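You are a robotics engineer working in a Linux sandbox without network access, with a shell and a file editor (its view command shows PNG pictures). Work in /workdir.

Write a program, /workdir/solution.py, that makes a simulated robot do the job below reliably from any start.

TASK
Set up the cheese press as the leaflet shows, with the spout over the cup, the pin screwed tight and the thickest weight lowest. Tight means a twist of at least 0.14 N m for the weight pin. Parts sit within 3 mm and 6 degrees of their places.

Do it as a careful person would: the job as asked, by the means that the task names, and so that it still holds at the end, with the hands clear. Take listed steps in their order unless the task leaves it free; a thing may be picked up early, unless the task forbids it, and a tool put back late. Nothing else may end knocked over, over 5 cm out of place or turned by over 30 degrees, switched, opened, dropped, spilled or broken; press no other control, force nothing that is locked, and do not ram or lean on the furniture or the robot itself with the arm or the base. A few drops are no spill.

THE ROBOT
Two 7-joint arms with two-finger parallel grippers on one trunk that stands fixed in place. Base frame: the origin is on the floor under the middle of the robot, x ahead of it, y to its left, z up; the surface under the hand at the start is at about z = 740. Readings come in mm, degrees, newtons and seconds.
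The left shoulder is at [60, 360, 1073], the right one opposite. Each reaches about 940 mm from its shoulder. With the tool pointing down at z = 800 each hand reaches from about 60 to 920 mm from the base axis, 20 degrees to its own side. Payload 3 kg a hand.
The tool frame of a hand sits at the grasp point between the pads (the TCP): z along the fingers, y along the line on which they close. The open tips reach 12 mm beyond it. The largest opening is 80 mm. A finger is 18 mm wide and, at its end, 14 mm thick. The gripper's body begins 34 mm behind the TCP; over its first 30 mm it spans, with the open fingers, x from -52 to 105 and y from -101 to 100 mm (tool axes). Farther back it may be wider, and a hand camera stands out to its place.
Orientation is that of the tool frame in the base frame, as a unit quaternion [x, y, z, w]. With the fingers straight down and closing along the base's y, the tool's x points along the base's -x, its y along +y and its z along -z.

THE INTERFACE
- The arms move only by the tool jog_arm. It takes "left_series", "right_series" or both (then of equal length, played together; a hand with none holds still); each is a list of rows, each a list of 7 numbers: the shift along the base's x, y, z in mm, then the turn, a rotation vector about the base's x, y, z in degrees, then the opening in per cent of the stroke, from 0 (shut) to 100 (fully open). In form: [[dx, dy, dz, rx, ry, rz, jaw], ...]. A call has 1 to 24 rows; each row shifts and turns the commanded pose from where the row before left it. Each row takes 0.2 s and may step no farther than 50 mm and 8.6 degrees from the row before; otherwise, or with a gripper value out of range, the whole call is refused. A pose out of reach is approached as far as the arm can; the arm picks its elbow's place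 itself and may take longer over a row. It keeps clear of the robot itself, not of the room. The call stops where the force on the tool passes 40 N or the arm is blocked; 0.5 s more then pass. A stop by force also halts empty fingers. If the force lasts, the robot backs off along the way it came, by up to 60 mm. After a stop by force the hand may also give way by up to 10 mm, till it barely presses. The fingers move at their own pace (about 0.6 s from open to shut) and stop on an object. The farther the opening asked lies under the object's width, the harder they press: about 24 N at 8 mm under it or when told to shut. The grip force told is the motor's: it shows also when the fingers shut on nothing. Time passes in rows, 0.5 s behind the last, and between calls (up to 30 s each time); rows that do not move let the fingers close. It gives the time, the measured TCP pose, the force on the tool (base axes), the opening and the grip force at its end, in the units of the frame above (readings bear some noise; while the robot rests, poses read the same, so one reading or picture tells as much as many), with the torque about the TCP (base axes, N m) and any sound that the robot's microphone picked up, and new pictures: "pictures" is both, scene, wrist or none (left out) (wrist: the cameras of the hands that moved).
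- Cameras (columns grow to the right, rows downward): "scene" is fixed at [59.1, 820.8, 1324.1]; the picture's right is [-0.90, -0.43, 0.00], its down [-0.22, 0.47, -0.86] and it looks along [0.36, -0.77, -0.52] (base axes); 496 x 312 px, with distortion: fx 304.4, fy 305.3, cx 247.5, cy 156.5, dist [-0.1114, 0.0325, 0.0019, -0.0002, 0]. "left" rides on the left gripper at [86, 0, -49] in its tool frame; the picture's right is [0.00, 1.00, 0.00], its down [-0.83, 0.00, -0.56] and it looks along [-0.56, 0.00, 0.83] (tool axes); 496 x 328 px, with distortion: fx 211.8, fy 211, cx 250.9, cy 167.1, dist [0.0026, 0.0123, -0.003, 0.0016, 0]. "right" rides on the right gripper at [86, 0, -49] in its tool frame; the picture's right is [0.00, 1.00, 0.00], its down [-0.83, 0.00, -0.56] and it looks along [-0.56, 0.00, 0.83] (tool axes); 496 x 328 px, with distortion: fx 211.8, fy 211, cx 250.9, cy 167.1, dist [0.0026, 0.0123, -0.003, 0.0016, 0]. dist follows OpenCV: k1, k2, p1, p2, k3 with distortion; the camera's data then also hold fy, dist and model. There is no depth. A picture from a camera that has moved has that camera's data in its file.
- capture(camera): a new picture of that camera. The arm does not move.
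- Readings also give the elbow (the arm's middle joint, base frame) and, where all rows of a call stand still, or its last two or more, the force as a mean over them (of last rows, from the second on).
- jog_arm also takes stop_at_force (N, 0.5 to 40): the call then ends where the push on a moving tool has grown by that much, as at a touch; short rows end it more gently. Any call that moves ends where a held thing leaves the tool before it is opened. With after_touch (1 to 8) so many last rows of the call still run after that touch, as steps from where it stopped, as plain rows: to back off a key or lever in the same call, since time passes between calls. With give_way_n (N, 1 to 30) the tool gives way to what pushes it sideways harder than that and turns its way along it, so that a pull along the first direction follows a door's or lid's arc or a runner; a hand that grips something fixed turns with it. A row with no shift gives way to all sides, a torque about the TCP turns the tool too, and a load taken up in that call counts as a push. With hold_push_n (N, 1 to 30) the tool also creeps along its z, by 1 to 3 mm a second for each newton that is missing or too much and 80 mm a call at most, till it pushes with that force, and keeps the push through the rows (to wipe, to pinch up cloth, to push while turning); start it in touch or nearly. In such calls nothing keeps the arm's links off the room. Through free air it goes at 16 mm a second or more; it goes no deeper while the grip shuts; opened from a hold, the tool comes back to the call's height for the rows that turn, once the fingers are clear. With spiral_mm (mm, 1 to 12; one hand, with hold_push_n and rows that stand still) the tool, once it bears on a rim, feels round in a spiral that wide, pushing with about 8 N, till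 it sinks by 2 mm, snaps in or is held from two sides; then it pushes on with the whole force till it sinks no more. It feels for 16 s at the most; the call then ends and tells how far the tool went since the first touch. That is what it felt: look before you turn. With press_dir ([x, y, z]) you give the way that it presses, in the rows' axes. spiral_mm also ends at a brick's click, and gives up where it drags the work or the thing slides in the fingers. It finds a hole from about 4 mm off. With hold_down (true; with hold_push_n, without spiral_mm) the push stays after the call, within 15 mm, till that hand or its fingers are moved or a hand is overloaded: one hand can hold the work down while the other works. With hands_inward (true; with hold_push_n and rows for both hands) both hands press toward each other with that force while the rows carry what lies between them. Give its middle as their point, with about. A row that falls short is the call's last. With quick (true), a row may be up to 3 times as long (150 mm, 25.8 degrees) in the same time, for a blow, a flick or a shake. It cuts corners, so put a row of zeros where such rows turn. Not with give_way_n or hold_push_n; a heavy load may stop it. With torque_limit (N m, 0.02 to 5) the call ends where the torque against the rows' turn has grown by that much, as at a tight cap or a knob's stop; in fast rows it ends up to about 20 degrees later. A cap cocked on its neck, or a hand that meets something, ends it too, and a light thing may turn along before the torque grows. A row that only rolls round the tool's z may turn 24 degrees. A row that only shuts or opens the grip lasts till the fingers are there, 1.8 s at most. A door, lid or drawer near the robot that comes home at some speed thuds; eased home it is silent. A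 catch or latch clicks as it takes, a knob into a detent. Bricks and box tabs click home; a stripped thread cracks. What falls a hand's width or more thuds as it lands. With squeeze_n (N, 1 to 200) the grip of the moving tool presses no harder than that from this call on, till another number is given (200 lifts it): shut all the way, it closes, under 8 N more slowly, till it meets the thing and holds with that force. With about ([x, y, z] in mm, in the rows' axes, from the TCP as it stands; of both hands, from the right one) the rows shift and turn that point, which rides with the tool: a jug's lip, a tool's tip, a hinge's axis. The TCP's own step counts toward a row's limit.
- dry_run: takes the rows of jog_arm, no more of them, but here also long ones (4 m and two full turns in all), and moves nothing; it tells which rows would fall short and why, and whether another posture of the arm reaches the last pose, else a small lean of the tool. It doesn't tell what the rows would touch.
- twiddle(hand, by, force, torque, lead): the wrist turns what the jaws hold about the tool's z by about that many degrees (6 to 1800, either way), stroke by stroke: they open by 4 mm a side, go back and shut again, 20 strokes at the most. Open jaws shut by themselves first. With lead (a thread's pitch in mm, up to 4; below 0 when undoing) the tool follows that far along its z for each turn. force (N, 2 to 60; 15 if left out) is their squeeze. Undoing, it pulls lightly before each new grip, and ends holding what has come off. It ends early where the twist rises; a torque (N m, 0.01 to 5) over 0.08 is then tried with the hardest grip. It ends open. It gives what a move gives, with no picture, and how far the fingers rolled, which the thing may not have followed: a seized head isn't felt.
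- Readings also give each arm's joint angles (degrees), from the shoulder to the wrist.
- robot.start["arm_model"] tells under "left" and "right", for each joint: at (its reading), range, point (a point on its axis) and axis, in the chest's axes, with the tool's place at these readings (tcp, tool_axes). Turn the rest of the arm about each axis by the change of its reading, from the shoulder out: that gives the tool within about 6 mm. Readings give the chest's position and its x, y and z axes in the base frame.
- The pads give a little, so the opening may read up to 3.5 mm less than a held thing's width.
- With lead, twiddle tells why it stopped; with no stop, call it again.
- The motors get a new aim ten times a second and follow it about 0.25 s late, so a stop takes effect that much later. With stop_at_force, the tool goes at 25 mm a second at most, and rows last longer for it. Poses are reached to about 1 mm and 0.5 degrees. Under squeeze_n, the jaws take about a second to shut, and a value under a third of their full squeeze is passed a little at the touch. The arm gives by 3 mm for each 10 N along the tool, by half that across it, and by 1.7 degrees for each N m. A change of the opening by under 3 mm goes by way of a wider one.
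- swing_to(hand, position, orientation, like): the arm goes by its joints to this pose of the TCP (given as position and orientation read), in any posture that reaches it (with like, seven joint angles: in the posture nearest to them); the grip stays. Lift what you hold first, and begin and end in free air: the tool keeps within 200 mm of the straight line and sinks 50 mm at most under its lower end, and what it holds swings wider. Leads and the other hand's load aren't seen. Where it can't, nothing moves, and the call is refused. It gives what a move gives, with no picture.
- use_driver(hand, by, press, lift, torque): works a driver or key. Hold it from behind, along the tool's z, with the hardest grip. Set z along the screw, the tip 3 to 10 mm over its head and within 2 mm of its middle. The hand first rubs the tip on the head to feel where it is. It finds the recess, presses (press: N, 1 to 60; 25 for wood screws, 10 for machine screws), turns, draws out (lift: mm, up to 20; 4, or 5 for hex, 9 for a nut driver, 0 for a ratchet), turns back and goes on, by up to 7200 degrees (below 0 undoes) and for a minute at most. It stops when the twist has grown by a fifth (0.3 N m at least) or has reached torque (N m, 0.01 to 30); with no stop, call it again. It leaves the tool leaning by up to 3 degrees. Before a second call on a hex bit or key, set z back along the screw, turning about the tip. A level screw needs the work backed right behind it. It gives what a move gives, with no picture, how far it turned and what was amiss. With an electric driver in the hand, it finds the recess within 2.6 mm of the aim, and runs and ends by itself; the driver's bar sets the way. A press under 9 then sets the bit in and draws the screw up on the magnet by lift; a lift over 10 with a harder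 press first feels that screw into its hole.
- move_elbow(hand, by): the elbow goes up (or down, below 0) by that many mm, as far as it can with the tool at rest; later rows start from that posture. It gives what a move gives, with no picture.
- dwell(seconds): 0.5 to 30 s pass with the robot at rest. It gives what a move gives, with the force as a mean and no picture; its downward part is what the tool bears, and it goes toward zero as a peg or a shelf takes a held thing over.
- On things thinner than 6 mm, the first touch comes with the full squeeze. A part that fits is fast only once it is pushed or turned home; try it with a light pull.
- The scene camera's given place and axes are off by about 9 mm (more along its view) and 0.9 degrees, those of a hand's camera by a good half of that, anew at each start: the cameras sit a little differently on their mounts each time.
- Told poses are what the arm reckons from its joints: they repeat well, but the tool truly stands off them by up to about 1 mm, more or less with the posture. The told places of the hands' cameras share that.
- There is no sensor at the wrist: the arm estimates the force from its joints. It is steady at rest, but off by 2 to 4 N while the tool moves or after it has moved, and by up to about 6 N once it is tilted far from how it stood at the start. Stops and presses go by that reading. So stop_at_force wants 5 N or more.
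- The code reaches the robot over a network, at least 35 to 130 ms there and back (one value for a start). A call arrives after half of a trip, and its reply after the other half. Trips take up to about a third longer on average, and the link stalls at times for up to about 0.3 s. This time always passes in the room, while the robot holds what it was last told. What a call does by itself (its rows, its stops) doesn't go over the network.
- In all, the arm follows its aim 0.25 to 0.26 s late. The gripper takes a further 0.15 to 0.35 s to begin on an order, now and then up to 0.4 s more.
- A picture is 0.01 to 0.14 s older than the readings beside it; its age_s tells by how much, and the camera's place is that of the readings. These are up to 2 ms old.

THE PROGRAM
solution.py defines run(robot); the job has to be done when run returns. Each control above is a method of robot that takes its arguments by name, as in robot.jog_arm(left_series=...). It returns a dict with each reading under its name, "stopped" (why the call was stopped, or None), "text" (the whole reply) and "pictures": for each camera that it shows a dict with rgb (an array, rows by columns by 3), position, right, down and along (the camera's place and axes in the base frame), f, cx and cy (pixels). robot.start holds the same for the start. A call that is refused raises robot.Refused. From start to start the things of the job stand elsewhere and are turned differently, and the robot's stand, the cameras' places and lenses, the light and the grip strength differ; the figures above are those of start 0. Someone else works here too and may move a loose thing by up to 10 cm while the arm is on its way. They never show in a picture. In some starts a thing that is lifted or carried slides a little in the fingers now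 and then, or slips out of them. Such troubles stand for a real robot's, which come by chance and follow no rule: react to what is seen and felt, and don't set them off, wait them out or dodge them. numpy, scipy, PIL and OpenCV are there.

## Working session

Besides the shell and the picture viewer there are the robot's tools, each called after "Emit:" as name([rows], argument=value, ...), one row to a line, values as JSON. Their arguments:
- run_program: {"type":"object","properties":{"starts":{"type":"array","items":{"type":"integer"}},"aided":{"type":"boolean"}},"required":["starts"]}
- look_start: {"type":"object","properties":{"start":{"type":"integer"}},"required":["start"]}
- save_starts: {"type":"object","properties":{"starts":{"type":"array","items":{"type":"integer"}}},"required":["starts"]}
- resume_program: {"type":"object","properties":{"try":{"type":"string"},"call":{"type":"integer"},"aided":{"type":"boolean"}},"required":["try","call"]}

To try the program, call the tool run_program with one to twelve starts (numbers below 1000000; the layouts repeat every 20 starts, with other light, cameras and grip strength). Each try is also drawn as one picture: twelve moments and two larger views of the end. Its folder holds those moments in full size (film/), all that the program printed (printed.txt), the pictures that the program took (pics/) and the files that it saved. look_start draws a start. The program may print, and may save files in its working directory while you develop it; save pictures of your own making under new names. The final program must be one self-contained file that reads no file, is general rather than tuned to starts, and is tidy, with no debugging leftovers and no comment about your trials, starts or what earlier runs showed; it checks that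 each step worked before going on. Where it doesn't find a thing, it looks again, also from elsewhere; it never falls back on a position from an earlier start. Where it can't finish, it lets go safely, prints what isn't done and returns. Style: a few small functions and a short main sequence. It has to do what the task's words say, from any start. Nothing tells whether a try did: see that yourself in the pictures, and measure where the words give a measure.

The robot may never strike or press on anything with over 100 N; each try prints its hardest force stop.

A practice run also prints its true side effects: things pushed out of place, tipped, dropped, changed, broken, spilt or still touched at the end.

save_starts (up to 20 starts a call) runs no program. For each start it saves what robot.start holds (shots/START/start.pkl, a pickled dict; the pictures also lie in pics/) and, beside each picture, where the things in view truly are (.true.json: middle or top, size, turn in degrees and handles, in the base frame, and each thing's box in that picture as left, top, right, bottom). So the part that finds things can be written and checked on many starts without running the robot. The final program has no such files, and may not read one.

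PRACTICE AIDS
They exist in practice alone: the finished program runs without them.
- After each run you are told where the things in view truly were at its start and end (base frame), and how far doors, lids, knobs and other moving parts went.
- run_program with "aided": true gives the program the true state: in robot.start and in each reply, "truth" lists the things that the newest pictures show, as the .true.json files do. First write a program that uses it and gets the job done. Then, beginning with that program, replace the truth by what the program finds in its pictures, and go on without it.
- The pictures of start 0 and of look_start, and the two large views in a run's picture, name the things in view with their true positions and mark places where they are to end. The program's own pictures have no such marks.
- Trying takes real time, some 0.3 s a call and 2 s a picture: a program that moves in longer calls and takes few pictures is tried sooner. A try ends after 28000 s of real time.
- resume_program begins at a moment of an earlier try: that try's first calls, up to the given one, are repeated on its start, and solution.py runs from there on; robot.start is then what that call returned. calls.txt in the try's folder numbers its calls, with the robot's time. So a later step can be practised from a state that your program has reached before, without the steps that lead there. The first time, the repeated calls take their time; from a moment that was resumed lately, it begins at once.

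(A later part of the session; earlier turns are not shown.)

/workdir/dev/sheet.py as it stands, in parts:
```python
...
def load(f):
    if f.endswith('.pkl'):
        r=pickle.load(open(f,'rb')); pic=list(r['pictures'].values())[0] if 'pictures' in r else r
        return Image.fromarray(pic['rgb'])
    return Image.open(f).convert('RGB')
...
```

```bash
cd /workdir && ls && cat src/a_geometry.py && cat src/c_arm.py
```

```text
dev
pics
runs
shots
solution.py
src
start0
survey.py
survey.txt
survey2.py
"""Sets up the cheese press in the order of its leaflet.

Lengths are in mm and angles in degrees; a pose is a 4 x 4 matrix. The wrist cameras find the
parts by matching their shapes to edges. Grips and paths are chosen against the same shapes.
"""
import itertools

import cv2
import numpy as np
from scipy.spatial.transform import Rotation

UP = np.array([0., 0., 1.])
DOWN = np.diag([-1., 1., -1., 1.])      # the tool with its fingers straight down
TABLE = 740.


class Trouble(Exception):
    """A step went wrong and has to be looked at again."""


# ---------------------------------------------------------------- geometry

def shift(x=0., y=0., z=0.):
    pose = np.eye(4)
    pose[:3, 3] = x, y, z
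    return pose


def turn(x=0., y=0., z=0.):
    pose = np.eye(4)
    pose[:3, :3] = Rotation.from_rotvec([x, y, z], degrees=True).as_matrix()
    return pose


def nudge(step):
    """The pose for three shifts and a rotation vector."""
    return shift(*step[:3]) @ turn(*step[3:])


def rotvec(pose):
    return Rotation.from_matrix(pose[..., :3, :3]).as_rotvec(degrees=True)


def inverse(pose):
    return np.linalg.inv(pose)


def moved(pose, points):
    """Points (..., n, 3) carried by poses (..., 4, 4)."""
    return points @ np.swapaxes(pose[..., :3, :3], -1, -2) + pose[..., None, :3, 3]


def unit(vectors):
    return vectors / (np.linalg.norm(vectors, axis=-1, keepdims=True) + 1e-9)


def wrapped(angle, period=360.):
    return (angle + period / 2) % period - period / 2


def heading(pose):
    """The turn about the vertical, told by the pose's y axis."""
    return np.degrees(np.arctan2(-pose[..., 0, 1], pose[..., 1, 1]))


def tilt(pose):
    return np.degrees(np.arccos(np.clip(pose[2, 2], -1, 1)))


def levelled(pose):
    return shift(*pose[:3, 3]) @ turn(z=heading(pose))


def spread(start, end, step):
    """Points along a line, at most one step apart, without its ends."""
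    start, end = np.array(start, float), np.array(end, float)
    count = max(1, int(np.ceil(np.linalg.norm(end - start) / step)))
    return start + (np.arange(count)[:, None] + .5) / count * (end - start)


def circle(radius, z, step):
    count = max(12, int(2 * np.pi * radius / step))
    angles = np.arange(count) * 2 * np.pi / count
    return np.stack([radius * np.cos(angles), radius * np.sin(angles), np.full(count, float(z))], 1)


def box_skin(box, step):
    """Points on the faces of a box (x0, x1, y0, y1, z0, z1)."""
    axes = [np.linspace(a, b, int(np.ceil((b - a) / step)) + 1) for a, b in zip(box[::2], box[1::2])]
    grid = np.stack(np.meshgrid(*axes, indexing='ij'), -1)
    skin = np.ones(grid.shape[:3], bool)
    skin[1:-1, 1:-1, 1:-1] = False
    return grid[skin]


def box_distance(box, points):
    low, high = np.array(box[::2]), np.array(box[1::2])
    beyond = np.maximum(low - points, points - high)
    return np.linalg.norm(np.maximum(beyond, 0), axis=-1) + np.minimum(beyond.max(-1), 0)


# ---------------------------------------------------------------- arms

def hand_boxes(gap):
    """The hand in its tool frame: fingers, body, side block, camera, its stalk and the wrist's lug."""
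    inner = gap / 2
    fingers = [(-9, 9, inner, inner + 14, -9, 12), (-10, 10, inner + 4, inner + 21, -21, -9),
               (-10, 10, inner + 10, inner + 27, -34, -21)]
    fingers += [(x0, x1, -y1, -y0, z0, z1) for x0, x1, y0, y1, z0, z1 in fingers]
    return fingers + [(-22, 22, -102, 102, -64, -34), (-30, 30, -103, 103, -110, -64),
                      (-52, -22, -16, 16, -83, -45), (78, 111, -14, 14, -84, -50),
                      (30, 80, -5, 5, -100, -72), (-38, 38, -90, -20, -150, -110)]


def hand_points(gap):
    boxes = hand_boxes(gap)
    wrist = [circle(44, z, 7) for z in (-110, -125, -140, -160)]
    return np.vstack([box_skin(box, 4 if i < 2 or 2 < i < 5 else 8) for i, box in enumerate(boxes)] + wrist)


class Arm:
    """One arm: its readings, its moves, its reach and its camera."""

    def __init__(self, robot, side):
        self.robot, self.side = robot, side
        self.sign = 1 if side == 'left' else -1
        model = robot.start['arm_model'][side]
        chest = np.array(robot.start['chest position'])
        self.home, self.limits = np.array(model['at']), np.array(model['range'])
        self.pivots, self.axes = np.array(model['point']) + chest, unit(np.array(model['axis']))
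        self.home_tool = shift(*(model['tcp'] + chest))
        self.home_tool[:3, :3] = Rotation.from_matrix(np.transpose(model['tool_axes'])).as_matrix()
        self.shoulder = self.pivots[0]
        self.mount = np.eye(4)          # the camera's true place on its mount
        self.opening = 80.
        self.load = None                # the thing held
        self.grasp = None               # its pose in the tool frame
        self.read(robot.start)

    def read(self, reply):
        self.pose = shift(*reply[self.side + '_position'])
        self.pose[:3, :3] = Rotation.from_quat(reply[self.side + '_orientation']).as_matrix()
        self.gap = reply[self.side + '_finger_gap']
        if self.load:
            self.load.pose = self.pose @ self.grasp
        return reply

    def chain(self, joints):
        """The joints' places and axes and the tool's poses for rows of joint angles."""
        pose = np.tile(np.eye(4), (len(joints), 1, 1))
        pivots, axes = [], []
        for pivot, axis, angles in zip(self.pivots, self.axes, (joints - self.home).T):
            pivots.append(moved(pose, pivot[None])[:, 0])
            axes.append(pose[:, :3, :3] @ axis)
            step = np.tile(np.eye(4), (len(joints), 1, 1))
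            step[:, :3, :3] = Rotation.from_rotvec(angles[:, None] * axis, degrees=True).as_matrix()
            step[:, :3, 3] = pivot - step[:, :3, :3] @ pivot
            pose = pose @ step
        return np.stack(pivots, 1), np.stack(axes, 1), pose @ self.home_tool

    def bearing(self, pose):
        """The direction from the shoulder, and the tool's roll from it within the wrist's range."""
        offset = pose[..., :2, 3] - self.shoulder[:2]
        direction = np.degrees(np.arctan2(offset[..., 1], offset[..., 0]))
        return direction, wrapped(heading(pose) - direction + 45 * self.sign) - 45 * self.sign

    def postures(self, poses):
        """For tool poses, with the elbow up: the degrees to spare (below 0: out of reach) and the wrist's places."""
        direction, roll = self.bearing(poses)
        joints = np.tile([0., 25, 0, 105, 0, 55, 0], (len(poses), 1))
        joints[:, 0], joints[:, 6] = -self.sign * direction, self.sign * roll
        free = [0, 1, 3, 4, 5, 6]
        for _ in range(25):
            pivots, axes, tool = self.chain(joints)
            miss = np.hstack([(poses - tool)[:, :3, 3] / 300, np.radians(rotvec(poses @ inverse(tool)))])
            lever = np.cross(axes, tool[:, None, :3, 3] - pivots) / 300
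            jacobian = np.concatenate([lever, axes], 2)[:, free]
            step = np.linalg.solve(jacobian @ jacobian.transpose(0, 2, 1) + 1e-3 * np.eye(6), jacobian @ miss[..., None])
            joints[:, free] += np.clip(np.degrees(step[..., 0]), -15, 15)
        low = np.maximum(self.limits[:, 0] + 8, [-180, -90, -180, 36, -100, 6, -360])
        high = np.minimum(self.limits[:, 1] - [8, 8, 8, 2, 8, 8, 12], [180, 90, 180, 180, 100, 180, 360])
        spare = np.minimum(joints - low, high - joints).min(1)
        spare[np.abs(miss).max(1) > .005] = -1
        wrist, across = pivots[:, 5], axes[:, 5]
        places = [wrist, wrist + 45 * across, wrist - 45 * across, wrist + .25 * (pivots[:, 3] - wrist),
                  (wrist + moved(tool, np.array([[0, 0, -207.]]))[:, 0]) / 2]
        return spare, np.stack(places, 1)

    def jog(self, rows, **options):
        """Plays rows of shifts and turns; tells why they were stopped, if they were."""
        rows = [[*map(float, row), self.opening / .8] for row in rows]
        for first in range(0, len(rows), 24):
            reply = self.read(self.robot.jog_arm(**{self.side + '_series': rows[first:first + 24]}, **options))
            if reply['stopped']:
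                return reply['stopped']
        return None

    def follow(self, poses, pace=40., **options):
        """Moves through poses at so many mm a row."""
        rows, last = [], self.pose
        for pose in poses:
            step = np.r_[(pose - last)[:3, 3], rotvec(pose @ inverse(last))]
            count = int(np.ceil(max(np.linalg.norm(step[:3]) / pace, np.linalg.norm(step[3:]) / 8, .1)))
            rows += [step / count] * count
            last = pose
        return self.jog(rows, **options)

    def set_opening(self, opening):
        self.opening = min(80., opening)
        self.jog([np.zeros(6)])

    def route(self, start, goal, height):
        """Poses from start to goal: up to the height, round the shoulder, and down."""
        ends = np.array([start, goal])
        direction, roll = self.bearing(ends)
        radius = np.linalg.norm(ends[:, :2, 3] - self.shoulder[:2], axis=1)
        lean = [turn(z=-heading(end)) @ shift(*-end[:3, 3]) @ end for end in ends]
        change = rotvec(lean[1] @ inverse(lean[0]))
        count = int(max(np.linalg.norm((goal - start)[:3, 3]) / 30, abs(np.diff(direction + roll)[0]) / 7,
                        np.linalg.norm(change) / 6)) + 1
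        table = np.array([direction, roll, radius, np.maximum(ends[:, 2, 3], height)]).T
        across = []
        for part in np.linspace(0, 1, count + 1):
            angle, spin, distance, z = table[0] + part * (table[1] - table[0])
            across.append(shift(*self.shoulder[:2], z) @ turn(z=angle) @ shift(distance) @ turn(z=spin)
                          @ turn(*part * change) @ lean[0])
        rise = [shift(z=z) @ start for z in np.arange(0, table[0, 3] - start[2, 3], 30)]
        sink = [shift(z=z) @ goal for z in np.arange(0, table[1, 3] - goal[2, 3], 30)]
        return np.array(rise + across + sink[::-1])
```

```bash
cd /workdir && cat dev/base1.py && cat dev/t_ik.py && cat dev/meas.py && cat dev/sheet.py && nproc && free -g && python3 -c "import cv2, scipy, numpy; print(cv2.__version__, scipy.__version__, numpy.__version__)"
```

```text
import numpy as np, pickle, json
from scipy.spatial.transform import Rotation as Rot
np.set_printoptions(precision=1,suppress=True,linewidth=200)
DOWN = np.diag([-1., 1., -1.]); Z=np.array([0,0,1.])
def rv(x=0,y=0,z=0): return Rot.from_rotvec(np.radians([x,y,z])).as_matrix()
def ori(yaw,pitch=0): return rv(z=yaw)@rv(y=-pitch)@DOWN
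class Arm:
    def __init__(s, robot, side):
        s.r=robot; s.side=side; s.last=robot.start; s.sync(); s.jaw=100
    def sync(s):
        s.p=np.array(s.last[s.side+'_position'],float); s.R=Rot.from_quat(s.last[s.side+'_orientation']).as_matrix()
    def rows(s,rows,**kw):
        for i in range(0,len(rows),24):
            s.last=s.r.jog_arm(**{s.side+'_series':rows[i:i+24]},**kw)
            if s.last['stopped']: break
        s.sync(); return s.last
    def go(s,p=None,R=None,gap=None,step=40,**kw):
        p=s.p if p is None else np.array(p,float); R=s.R if R is None else R
        if gap is not None: s.jaw=gap/.8
        d=p-s.p; w=np.degrees(Rot.from_matrix(R@s.R.T).as_rotvec())
        n=max(1,int(np.ceil(max(np.linalg.norm(d)/step,np.linalg.norm(w)/8))))
        r=s.rows([[*map(float,d/n),*map(float,w/n),s.jaw]]*n,**kw)
        if r['stopped']: s.say('  stop')
        return r
    def to(s,p,R=None,**kw):
        s.go(p,R,**kw); s.go(p,R)
    def grip(s,gap,**kw):
        s.jaw=gap/.8; return s.rows([[0,0,0,0,0,0,s.jaw]],**kw)
    def say(s,t):
        r=s.last; g=lambda k: r[s.side+'_'+k]
        extra=[l for l in r['text'].split('\n') if not l.startswith(('left','right','chest','time'))]
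        print(t,'t',r['time'],s.p,'F',g('force'),'T',g('torque'),'gap',g('finger_gap'),g('grasp_force'),extra)
    def shot(s,name,cam=None):
        r=s.r.capture(camera=cam or s.side); r['pose']=(s.p,s.R); pickle.dump(r,open(name+'.pkl','wb')); return r
def truth(robot,name,r=None):
    return [t for t in (r or robot.start)['truth'] if t['name']==name]
def tell(robot,name):
    r=robot.capture(camera='scene'); print('   truth',[(t['centre'],t['yaw'],t['tilt'],t['foot_top_z']) for t in truth(robot,name,r)])
import pickle,types,time
exec(open('/workdir/src/a_geometry.py').read()+open('/workdir/src/c_arm.py').read())
np.set_printoptions(precision=1,suppress=True,linewidth=200)
rb=types.SimpleNamespace(start=pickle.load(open('/workdir/shots/13/start.pkl','rb')))
for side in('left','right'):
    A=Arm(rb,side); print(side,len(hand_points(40)))
    for z in (760,930,1100):
      for pitch in(-30,0,15,30,45):
        xs=np.arange(200,1000,10); P=np.array([shift(x,A.sign*360,z)@turn(y=-pitch)@DOWN for x in xs]); t=time.time()
        sp,w=A.postures(P); ok=xs[sp>0]; print(z,pitch,(ok.min()-60,ok.max()-60,len(ok)) if len(ok) else None,end=' | ')
      print(round(time.time()-t,3))
    P=np.array([shift(550,A.sign*360,800)@turn(z=y)@DOWN for y in range(-180,180,20)]); print(A.postures(P)[0])
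import numpy as np,cv2,pickle
from scipy.spatial.transform import Rotation as Rot
from scipy.optimize import least_squares
from scipy.ndimage import map_coordinates
from PIL import Image
class V:
    def __init__(s,f):
        r=pickle.load(open(f,'rb')); s.pic=p=list(r['pictures'].values())[0]
        s.R0=Rot.from_matrix(np.array([p['right'],p['down'],p['along']]).T).as_matrix(); s.p0=np.array(p['position'],float)
        s.im=p['rgb'].astype('f4'); s.set(np.zeros(6))
    def set(s,c):
        s.p=s.p0+s.R0@c[:3]; s.R=s.R0@Rot.from_rotvec(np.radians(c[3:6])).as_matrix(); s.fs=1+(c[6] if len(c)>6 else 0)
    def proj(s,P):
        q=(P-s.p)@s.R; x=q[...,0]/q[...,2]; y=q[...,1]/q[...,2]; k1,k2,p1,p2,_=s.pic['dist']; r2=x*x+y*y; k=1+k1*r2+k2*r2*r2
        return np.stack([(x*k+2*p1*x*y+p2*(r2+2*x*x))*s.pic['f']*s.fs+s.pic['cx'],(y*k+p1*(r2+2*y*y)+2*p2*x*y)*s.pic['fy']*s.fs+s.pic['cy']],-1)
    def ray(s,u,v):
        p=s.pic; x,y=cv2.undistortPoints(np.array([[[u,v]]],float),np.array([[p['f'],0,p['cx']],[0,p['fy'],p['cy']],[0,0,1]]),np.array(p['dist']))[0,0]
        return s.R@np.array([x,y,1])
    def hit(s,u,v,z):
        d=s.ray(u,v); return s.p+d*(z-s.p[2])/d[2]
    def ortho(s,c,ex,ey,w,h,sc):
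        u,v=np.meshgrid(np.arange(-w,w,1/sc),np.arange(-h,h,1/sc))
        uv=s.proj(np.array(c)+u[...,None]*np.array(ex)+v[...,None]*np.array(ey)).astype('f4')
        return cv2.remap(s.pic['rgb'],uv[...,0],uv[...,1],cv2.INTER_CUBIC)
def circ(c,r,n=48,a0=0,a1=360):
    a=np.radians(np.linspace(a0,a1,n,endpoint=False)); return np.array(c)+r*np.stack([np.cos(a),np.sin(a),0*a],1), np.stack([-np.sin(a),np.cos(a),0*a],1)
def seg(a,b,n=20):
    a=np.array(a,float);b=np.array(b,float);t=(np.arange(n)+.5)[:,None]/n; return a+t*(b-a), np.tile((b-a)/np.linalg.norm(b-a),(n,1))
def cat(l): return np.vstack([a for a,b in l]),np.vstack([b for a,b in l])
def find(v,P,T,rng):
    u=v.proj(P); t=v.proj(P+.1*T)-u; t/=np.linalg.norm(t,axis=1,keepdims=True); n=t[:,::-1]*[1,-1]
    o=np.arange(-rng-.5,rng+.51,.25); S=u[:,None]+o[None,:,None]*n[:,None]
    pr=np.stack([sum(map_coordinates(v.im[...,c],[S[...,1]+k*t[:,None,1],S[...,0]+k*t[:,None,0]],order=3,mode='nearest') for k in(-1,0,1))/3 for c in range(3)],-1)
    g=np.linalg.norm(pr[:,4:]-pr[:,:-4],axis=2); o=o[2:-2]
    i=np.argmax(g*np.exp(-(o/rng)**2*.7),1).clip(1,len(o)-2); k=np.arange(len(i)); a,b,c=g[k,i-1],g[k,i],g[k,i+1]
    off=o[i]+.25*np.clip((a-c)/(2*(a-2*b+c)-1e-9),-1,1)
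    ok=(b>6)&(u[:,0]>3)&(u[:,0]<492)&(u[:,1]>3)&(u[:,1]<324)&(b>=a)&(b>=c)
    return u+off[:,None]*n,n,ok
def fit(views,model,x0,rngs=(8,5,3,2,1.5,1.5),prior=None):
    x=np.array(x0,float); x0=x.copy(); prior=np.full(len(x),50.) if prior is None else np.array(prior,float)
    for rng in rngs:
        obs=[find(v,*model(x,i),rng) for i,v in enumerate(views)]
        def res(x):
            out=[]
            for i,(v,(u,n,ok)) in enumerate(zip(views,obs)):
                P=model(x,i)[0]; out.append((((v.proj(P)-u)*n).sum(1))[ok])
            return np.concatenate(out)
        r=res(x); J=np.stack([(res(x+1e-3*e)-r)/1e-3 for e in np.eye(len(x))],1); d=np.zeros(len(x))
        for sc in (rng,rng/2,rng/3,rng/4,rng/5,rng/5):
            w=1/(1+((r+J@d)/sc)**2)**2
            d=-np.linalg.solve(J.T@(w[:,None]*J)+np.diag(1/prior**2),J.T@(w*r)+(x-x0)/prior**2)
        x=x+d
    r=res(x); print('n',len(r),'mad',np.median(abs(r)).round(3)); return x
def draw(views,model,x,out,sc=2,cols=2):
    T=[]
    for i,v in enumerate(views):
        im=cv2.resize(v.pic['rgb'],None,fx=sc,fy=sc,interpolation=cv2.INTER_CUBIC); P=model(x,i)[0]
        for u in v.proj(P): 
            if abs(u).max()<2000: cv2.circle(im,tuple(((u+.5)*sc-.5).round().astype(int)),1,(0,255,255),-1)
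        T.append(im[::-1,::-1])
    while len(T)%cols: T.append(T[0]*0)
    Image.fromarray(np.vstack([np.hstack(T[i:i+cols]) for i in range(0,len(T),cols)])).save(out)
import sys,pickle,numpy as np
from PIL import Image, ImageDraw
def load(f):
    if f.endswith('.pkl'):
        r=pickle.load(open(f,'rb')); pic=list(r['pictures'].values())[0] if 'pictures' in r else r
        return Image.fromarray(pic['rgb'])
    return Image.open(f).convert('RGB')
def sheet(files,cols=2,scale=1.5,rot=True,out='/workdir/pics/v.png'):
    ims=[load(f) for f in files]
    w,h=int(ims[0].width*scale),int(ims[0].height*scale)
    W=Image.new('RGB',(w*cols,h*((len(ims)+cols-1)//cols)))
    for i,(f,im) in enumerate(zip(files,ims)):
        if rot and 'scene' not in f and 'film' not in f: im=im.rotate(180)
        im=im.resize((w,h),Image.LANCZOS); ImageDraw.Draw(im).text((3,3),f.split('/')[-1],fill=(255,255,0))
        W.paste(im,(w*(i%cols),h*(i//cols)))
    W.save(out)
if __name__=='__main__':
    sheet(sys.argv[4:],int(sys.argv[1]),float(sys.argv[2]),out='/workdir/pics/'+sys.argv[3]+'.png')
2
               total        used        free      shared  buff/cache   available
Mem:               3           0           3           0           0           3
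Swap:              0           0           0
4.12.0 1.16.1 2.3.5
```

```bash
cd /workdir && cat survey.txt | cut -c1-260 | head -60; python3 - <<'E'
import pickle
s=pickle.load(open('shots/0/start.pkl','rb'))
print(s.keys())
print(s['arm_model'])
for k,v in s['pictures'].items(): print(k,{a:(b if a!='rgb' else b.shape) for a,b in v.items()})
E
ls shots/0 shots/0/pics; cat shots/0/pics/*scene.true.json | head -c 3500
```

```text
--- 0 scene [  59.1  820.8 1324.1] 304.4 (312, 496, 3) hand f 211.8 (328, 496, 3) [503.8, 141.3, 1037.7] [517.6, -309.9, 1097.4]
   drip tray [347.0, 186.0, 758.0] [120.0, 156.0, 20.0] -90.0 0 [748.0, 768.0] 
   filled cheese mould [317.0, 414.0, 788.0] [94.0, 94.0, 80.0] 135.0 0 [748.0, 828.0] 
   guide post [586.0, -396.0, 834.0] [14.0, 14.0, 172.0] -92.0 0 [748.0, 920.0] 
   guide post [589.0, -341.0, 834.0] [14.0, 14.0, 172.0] -92.0 0 [748.0, 920.0] 
   guide post [591.0, -286.0, 834.0] [14.0, 14.0, 172.0] -92.0 0 [748.0, 920.0] 
   guide post [593.0, -231.0, 834.0] [14.0, 14.0, 172.0] -92.0 0 [748.0, 920.0] 
   medium weight [293.0, -30.0, 749.0] [58.0, 58.0, 18.0] 95.0 0 [740.0, 758.0] 
   mould follower [347.0, -318.0, 765.0] [84.0, 84.0, 34.0] -14.0 0 [748.0, 782.0] 
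   parts board [424.0, 271.0, 748.0] [330.0, 340.0, 17.0] -90.0 0 [740.0, 757.0] 
   press base [487.0, -44.0, 767.0] [190.0, 205.0, 54.0] -100.0 0 [740.0, 794.0] 
   press plate [527.0, 264.0, 780.0] [190.0, 128.0, 46.0] -80.0 0 [757.0, 803.0] 
   pusher block [491.0, -384.0, 768.0] [46.0, 46.0, 40.0] 163.0 0 [748.0, 788.0] 
   thick weight [489.0, -264.0, 763.0] [58.0, 58.0, 30.0] -51.0 0 [748.0, 778.0] 
   thin weight [298.0, -526.0, 751.0] [58.0, 58.0, 12.0] 175.0 9 [740.0, 761.0] 
   weight pin [399.0, -420.0, 777.0] [24.0, 24.0, 58.0] 113.0 0 [748.0, 806.0] 
   whey cup [466.0, -531.0, 765.0] [54.0, 54.0, 42.0] -159.0 12 [737.0, 793.0] 
--- 1 scene [  58.  -909.  1126.3] 375.5 (312, 496, 3) hand f 211.8 (328, 496, 3) [519.5, 226.8, 1004.3] [494.4, -269.0, 1080.2]
   drip tray [467.0, 154.0, 758.0] [120.0, 156.0, 20.0] 86.0 0 [748.0, 768.0] 
   filled cheese mould [524.0, 410.0, 788.0] [94.0, 94.0, 80.0] -156.0 0 [748.0, 828.0] 
   guide post [664.0, -361.0, 834.0] [14.0, 14.0, 172.0] -91.0 0 [748.0, 920.0] 
   guide post [665.0, -306.0, 834.0] [14.0, 14.0, 172.0] -91.0 0 [748.0, 920.0] 
   guide post [666.0, -251.0, 834.0] [14.0, 14.0, 172.0] -91.0 0 [748.0, 920.0] 
   guide post [668.0, -196.0, 834.0] [14.0, 14.0, 172.0] -91.0 0 [748.0, 920.0] 
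   medium weight [402.0, -126.0, 754.0] [58.0, 58.0, 18.0] -104.0 10 [739.0, 769.0] 
   mould follower [557.0, -208.0, 765.0] [84.0, 84.0, 34.0] -91.0 0 [748.0, 782.0] 
   parts board [559.0, 254.0, 748.0] [330.0, 340.0, 17.0] -92.0 0 [740.0, 757.0] 
   press base [573.0, -31.0, 767.0] [190.0, 205.0, 54.0] -88.0 0 [740.0, 794.0] 
   press plate [647.0, 206.0, 780.0] [190.0, 128.0, 46.0] -92.0 0 [757.0, 803.0] 
   pusher block [532.0, -452.0, 768.0] [46.0, 46.0, 40.0] -67.0 0 [748.0, 788.0] 
   thick weight [467.0, -299.0, 763.0] [58.0, 58.0, 30.0] -17.0 0 [748.0, 778.0] 
   thin weight [373.0, -314.0, 754.0] [58.0, 58.0, 12.0] 79.0 0 [748.0, 760.0] 
   weight pin [701.0, -521.0, 752.0] [24.0, 24.0, 58.0] -177.0 90 [735.0, 769.0] 
   whey cup [441.0, -442.0, 769.0] [54.0, 54.0, 42.0] -54.0 0 [748.0, 790.0] 
--- 2 scene [ 129.2 -891.5 1181.2] 376.7 (312, 496, 3) hand f 211.8 (328, 496, 3) [537.7, 424.0, 1083.8] [600.1, -137.6, 1003.5]
   drip tray [435.0, 293.0, 758.0] [120.0, 156.0, 20.0] 8.0 0 [748.0, 768.0] 
   filled cheese mould [413.0, 531.0, 788.0] [94.0, 94.0, 80.0] 26.0 0 [748.0, 828.0] 
   guide post [664.0, -258.0, 834.0] [14.0, 14.0, 172.0] -90.0 0 [748.0, 920.0] 
   guide post [665.0, -203.0, 834.0] [14.0, 14.0, 172.0] -90.0 0 [748.0, 920.0] 
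   guide post [665.0, -148.0, 834.0] [14.0, 14.0, 172.0] -90.0 0 [748.0, 920.0] 
   guide post [665.0, -93.0, 834.0] [14.0, 14.0, 172.0] -90.0 0 [748.0, 920.0] 
   medium weight [481.0, -363.0, 757.0] [58.0, 58.0, 18.0] 156.0 0 [748.0, 766.0] 
   mould follower [528.0, -162.0, 765.0] [84.0, 84.0, 34.0] -81.0 0 [748.0, 782.0] 
   parts board [540.0, -213.0, 754.0] [330.0, 340.0, 28.0] -90.0 0 [740.0, 768.0] 
   press base [587.0, 77.0, 767.0] [190.0, 205.0, 54.0] -87.0 0 [740.0, 794.0] 
   press plate [647.0, 430.0, 777.0] [190.0, 128.0, 46.0] 147.0 3 [748.0, 806.0] 
   pusher block [393.0, -342.0, 768.0] [46.0, 46.0, 40.0] 164.0 0 [748.0, 788.0] 
   thick weight [644.0, -456.0, 755.0] [58.0, 58.0, 30.0] -137.0 0 [740.0, 770.0] 
   thin weight [601.0, -304.0, 754.0] [58.0, 58.0, 12.0] -73.0 0 [748.0, 760.0] 
   weight pin [617.0, -218.0, 777.0] [24.0, 24.0, 58.0] -93.0 0 [748.0, 806.0] 
   whey cup [799.0, -237.0, 761.0] [54.0, 54.0, 42.0] 167.0 0 [740.0, 782.0] 
--- 3 scene [ 337.7 -954.7 1234.9] 364.6 (312, 496, 3) hand f 211.8 (328, 496, 3) [568.7, 165.1, 1024.1] [617.7, -315.8, 1101.0]
   drip tray [520.0, 180.0, 758.0] [120.0, 156.0, 20.0] 132.0 0 [748.0, 768.0] 
   filled cheese mould [494.0, 385.0, 788.0] [94.0, 94.0, 80.0] 121.0 0 [748.0, 828.0] 
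   guide post [767.0, -367.0, 834.0] [14.0, 14.0, 172.0] -90.0 0 [748.0, 920.0] 
   guide post [767.0, -312.0, 834.0] [14.0, 14.0, 172.0] -90.0 0 [748.0, 920.0] 
   guide post [767.0, -257.0, 834.0] [14.0, 14.0, 172.0] -90.0 0 [748.0, 920.0] 
   guide post [767.0, -202.0, 834.0] [14.0, 14.0, 172.0] -90.0 0 [748.0, 920.0] 
   medium weight [483.0, -158.0, 756.0] [58.0, 58.0, 18.0] -108.0 15 [737.0, 775.0] 
   mould follower [678.0, -239.0, 765.0] [84.0, 84.0, 34.0] 6.0 0 [748.0, 782.0] 
dict_keys(['stopped', 'text', 'time', 'left_position', 'left_orientation', 'left_force', 'left_torque', 'left_finger_gap', 'left_grasp_force', 'left_joint angles', 'left_elbow', 'right_position', 'right_orientation', 'right_force', 'right_torque', 'right_finger_gap', 'right_grasp_force', 'right_joint angles', 'right_elbow', 'chest position', 'chest axes', 'pictures', 'arm_model'])
{'left': {'at': [20.83, -6.81, 5.35, 131.64, 0.68, 55.13, 25.65], 'range': [[-164.0, 164.0], [-99.0, 99.0], [-164.0, 164.0], [6.0, 174.0], [-164.0, 164.0], [-33.0, 179.0], [-209.0, 119.0]], 'point': [[60.0, 360.0, 0.0], [60.0, 360.0, 0.0], [25.0, 373.3, 313.8], [98.5, 337.1, 323.5], [424.4, 179.0, 171.7], [424.4, 179.0, 171.7], [503.8, 140.9, 64.7]], 'axis': [[0.0, 0.0, -1.0], [0.3556, 0.9346, 0.0], [0.1108, -0.0421, -0.993], [0.4406, 0.8977, 0.011], [-0.7394, 0.3559, 0.5715], [0.4345, 0.9007, 0.0013], [-0.0007, -0.0011, 1.0]], 'slides': [False, False, False, False, False, False, False], 'tcp': [503.8, 141.0, -35.3], 'tool_axes': [[-1.0, 0.0018, -0.0007], [0.0018, 1.0, 0.0011], [0.0007, 0.0011, -1.0]]}, 'right': {'at': [0.98, -16.25, 4.88, 132.33, 1.51, 63.86, 4.87], 'range': [[-164.0, 164.0], [-99.0, 99.0], [-164.0, 164.0], [6.0, 174.0], [-164.0, 164.0], [-33.0, 179.0], [-209.0, 119.0]], 'point': [[60.0, -360.0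, 0.0], [60.0, -360.0, 0.0], [-28.4, -361.5, 303.4], [50.4, -353.1, 326.4], [429.8, -317.8, 231.3], [429.8, -317.8, 231.3], [517.5, -310.1, 124.3]], 'axis': [[0.0, 0.0, 1.0], [-0.0171, 0.9999, 0.0], [-0.2798, -0.0048, 0.9601], [-0.0987, 0.9948, -0.0238], [0.8944, 0.0782, -0.4404], [-0.0871, 0.9962, -0.0001], [0.0001, -0.0001, -1.0]], 'slides': [False, False, False, False, False, False, False], 'tcp': [517.5, -310.1, 24.3], 'tool_axes': [[-1.0, -0.0023, -0.0001], [-0.0023, 1.0, -0.0001], [0.0001, -0.0001, -1.0]]}}
scene {'position': array([  59.1,  820.8, 1324.1]), 'right': array([-0.9046, -0.4264,  0.    ]), 'down': array([-0.2205,  0.4678, -0.8559]), 'along': array([ 0.3649, -0.7742, -0.5171]), 'f': 304.4, 'cx': 247.5, 'cy': 156.5, 'fy': 305.3, 'dist': array([-0.1114,  0.0325,  0.0019, -0.0002,  0.    ]), 'model': 'radial', 'age_s': 0.065, 'rgb': (312, 496, 3)}
right {'position': array([ 432. , -310.7, 1146.3]), 'right': array([-2.5e-03,  1.0e+00,  3.0e-04]), 'down': array([0.8265, 0.0019, 0.563 ]), 'along': array([ 0.563 ,  0.0018, -0.8265]), 'f': 211.8, 'cx': 250.9, 'cy': 167.1, 'fy': 211.0, 'dist': array([ 0.0026,  0.0123, -0.003 ,  0.0016,  0.    ]), 'model': 'radial', 'age_s': 0.02, 'rgb': (328, 496, 3)}
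left {'position': array([ 419.1,  141.2, 1087.1]), 'right': array([0.0016, 1.    , 0.0016]), 'down': array([ 0.8262, -0.0023,  0.5634]), 'along': array([ 5.634e-01,  5.000e-04, -8.262e-01]), 'f': 211.8, 'cx': 250.9, 'cy': 167.1, 'fy': 211.0, 'dist': array([ 0.0026,  0.0123, -0.003 ,  0.0016,  0.    ]), 'model': 'radial', 'age_s': 0.042, 'rgb': (328, 496, 3)}
shots/0:
pics
start.pkl

shots/0/pics:
000_left.json
000_left.png
000_left.true.json
000_right.json
000_right.png
000_right.true.json
000_scene.json
000_scene.png
000_scene.true.json
{"time_s": 0.0, "things": [{"name": "press base", "centre": [487.0, -44.0, 767.0], "size": [190.0, 205.0, 54.0], "yaw": -100.0, "tilt": 0, "foot_top_z": [740.0, 794.0], "box": [202, 132, 269, 173]}, {"name": "guide post", "centre": [593.0, -231.0, 834.0], "size": [14.0, 14.0, 172.0], "yaw": -92.0, "tilt": 0, "foot_top_z": [748.0, 920.0], "box": [234, 93, 239, 129]}, {"name": "guide post", "centre": [591.0, -286.0, 834.0], "size": [14.0, 14.0, 172.0], "yaw": -92.0, "tilt": 0, "foot_top_z": [748.0, 920.0], "box": [240, 89, 245, 124]}, {"name": "guide post", "centre": [589.0, -341.0, 834.0], "size": [14.0, 14.0, 172.0], "yaw": -92.0, "tilt": 0, "foot_top_z": [748.0, 920.0], "box": [247, 86, 250, 120]}, {"name": "guide post", "centre": [586.0, -396.0, 834.0], "size": [14.0, 14.0, 172.0], "yaw": -92.0, "tilt": 0, "foot_top_z": [748.0, 920.0], "box": [253, 82, 255, 115]}, {"name": "drip tray", "centre": [347.0, 186.0, 758.0], "size": [120.0, 156.0, 20.0], "yaw": -90.0, "tilt": 0, "foot_top_z": [748.0, 768.0], "box": [224, 186, 276, 217]}, {"name": "filled cheese mould", "centre": [317.0, 414.0, 788.0], "size": [94.0, 94.0, 80.0], "yaw": 135.0, "tilt": 0, "foot_top_z": [748.0, 828.0], "box": [199, 228, 242, 283]}, {"name": "mould follower", "centre":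 [347.0, -318.0, 765.0], "size": [84.0, 84.0, 34.0], "yaw": -14.0, "tilt": 0, "foot_top_z": [748.0, 782.0], "box": [289, 126, 309, 138]}, {"name": "pusher block", "centre": [491.0, -384.0, 768.0], "size": [46.0, 46.0, 40.0], "yaw": 163.0, "tilt": 0, "foot_top_z": [748.0, 788.0], "box": [267, 113, 277, 125]}, {"name": "press plate", "centre": [527.0, 264.0, 780.0], "size": [190.0, 128.0, 46.0], "yaw": -80.0, "tilt": 0, "foot_top_z": [757.0, 803.0], "box": [147, 178, 215, 229]}, {"name": "thick weight", "centre": [489.0, -264.0, 763.0], "size": [58.0, 58.0, 30.0], "yaw": -51.0, "tilt": 0, "foot_top_z": [748.0, 778.0], "box": [256, 124, 269, 136]}, {"name": "medium weight", "centre": [293.0, -30.0, 749.0], "size": [58.0, 58.0, 18.0], "yaw": 95.0, "tilt": 0, "foot_top_z": [740.0, 758.0], "box": [282, 164, 299, 179]}, {"name": "thin weight", "centre": [298.0, -526.0, 751.0], "size": [58.0, 58.0, 12.0], "yaw": 175.0, "tilt": 9, "foot_top_z": [740.0, 761.0], "box": [315, 114, 327, 120]}, {"name": "whey cup", "centre": [466.0, -531.0, 765.0], "size": [54.0, 54.0, 42.0], "yaw": -159.0, "tilt": 12, "foot_top_z": [737.0, 793.0], "box": [282, 103, 293, 114]}, {"name": "weight pin", "centre": [399.0, -420.0, 777.0], "size": [24.0, 24.0, 58.0], "yaw": 113.0, "tilt": 0, "foot_top_z": [748.0, 806.0], "box": [291, 110, 297, 124]}, {"name": "parts board", "centre": [424.0, 271.0, 748.0], "size": [330.0, 340.0, 17.0], "yaw": -90.0, "tilt": 0, "foot_top_z": [740.0, 757.0], "box": [128, 173, 288, 284]}]}
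```

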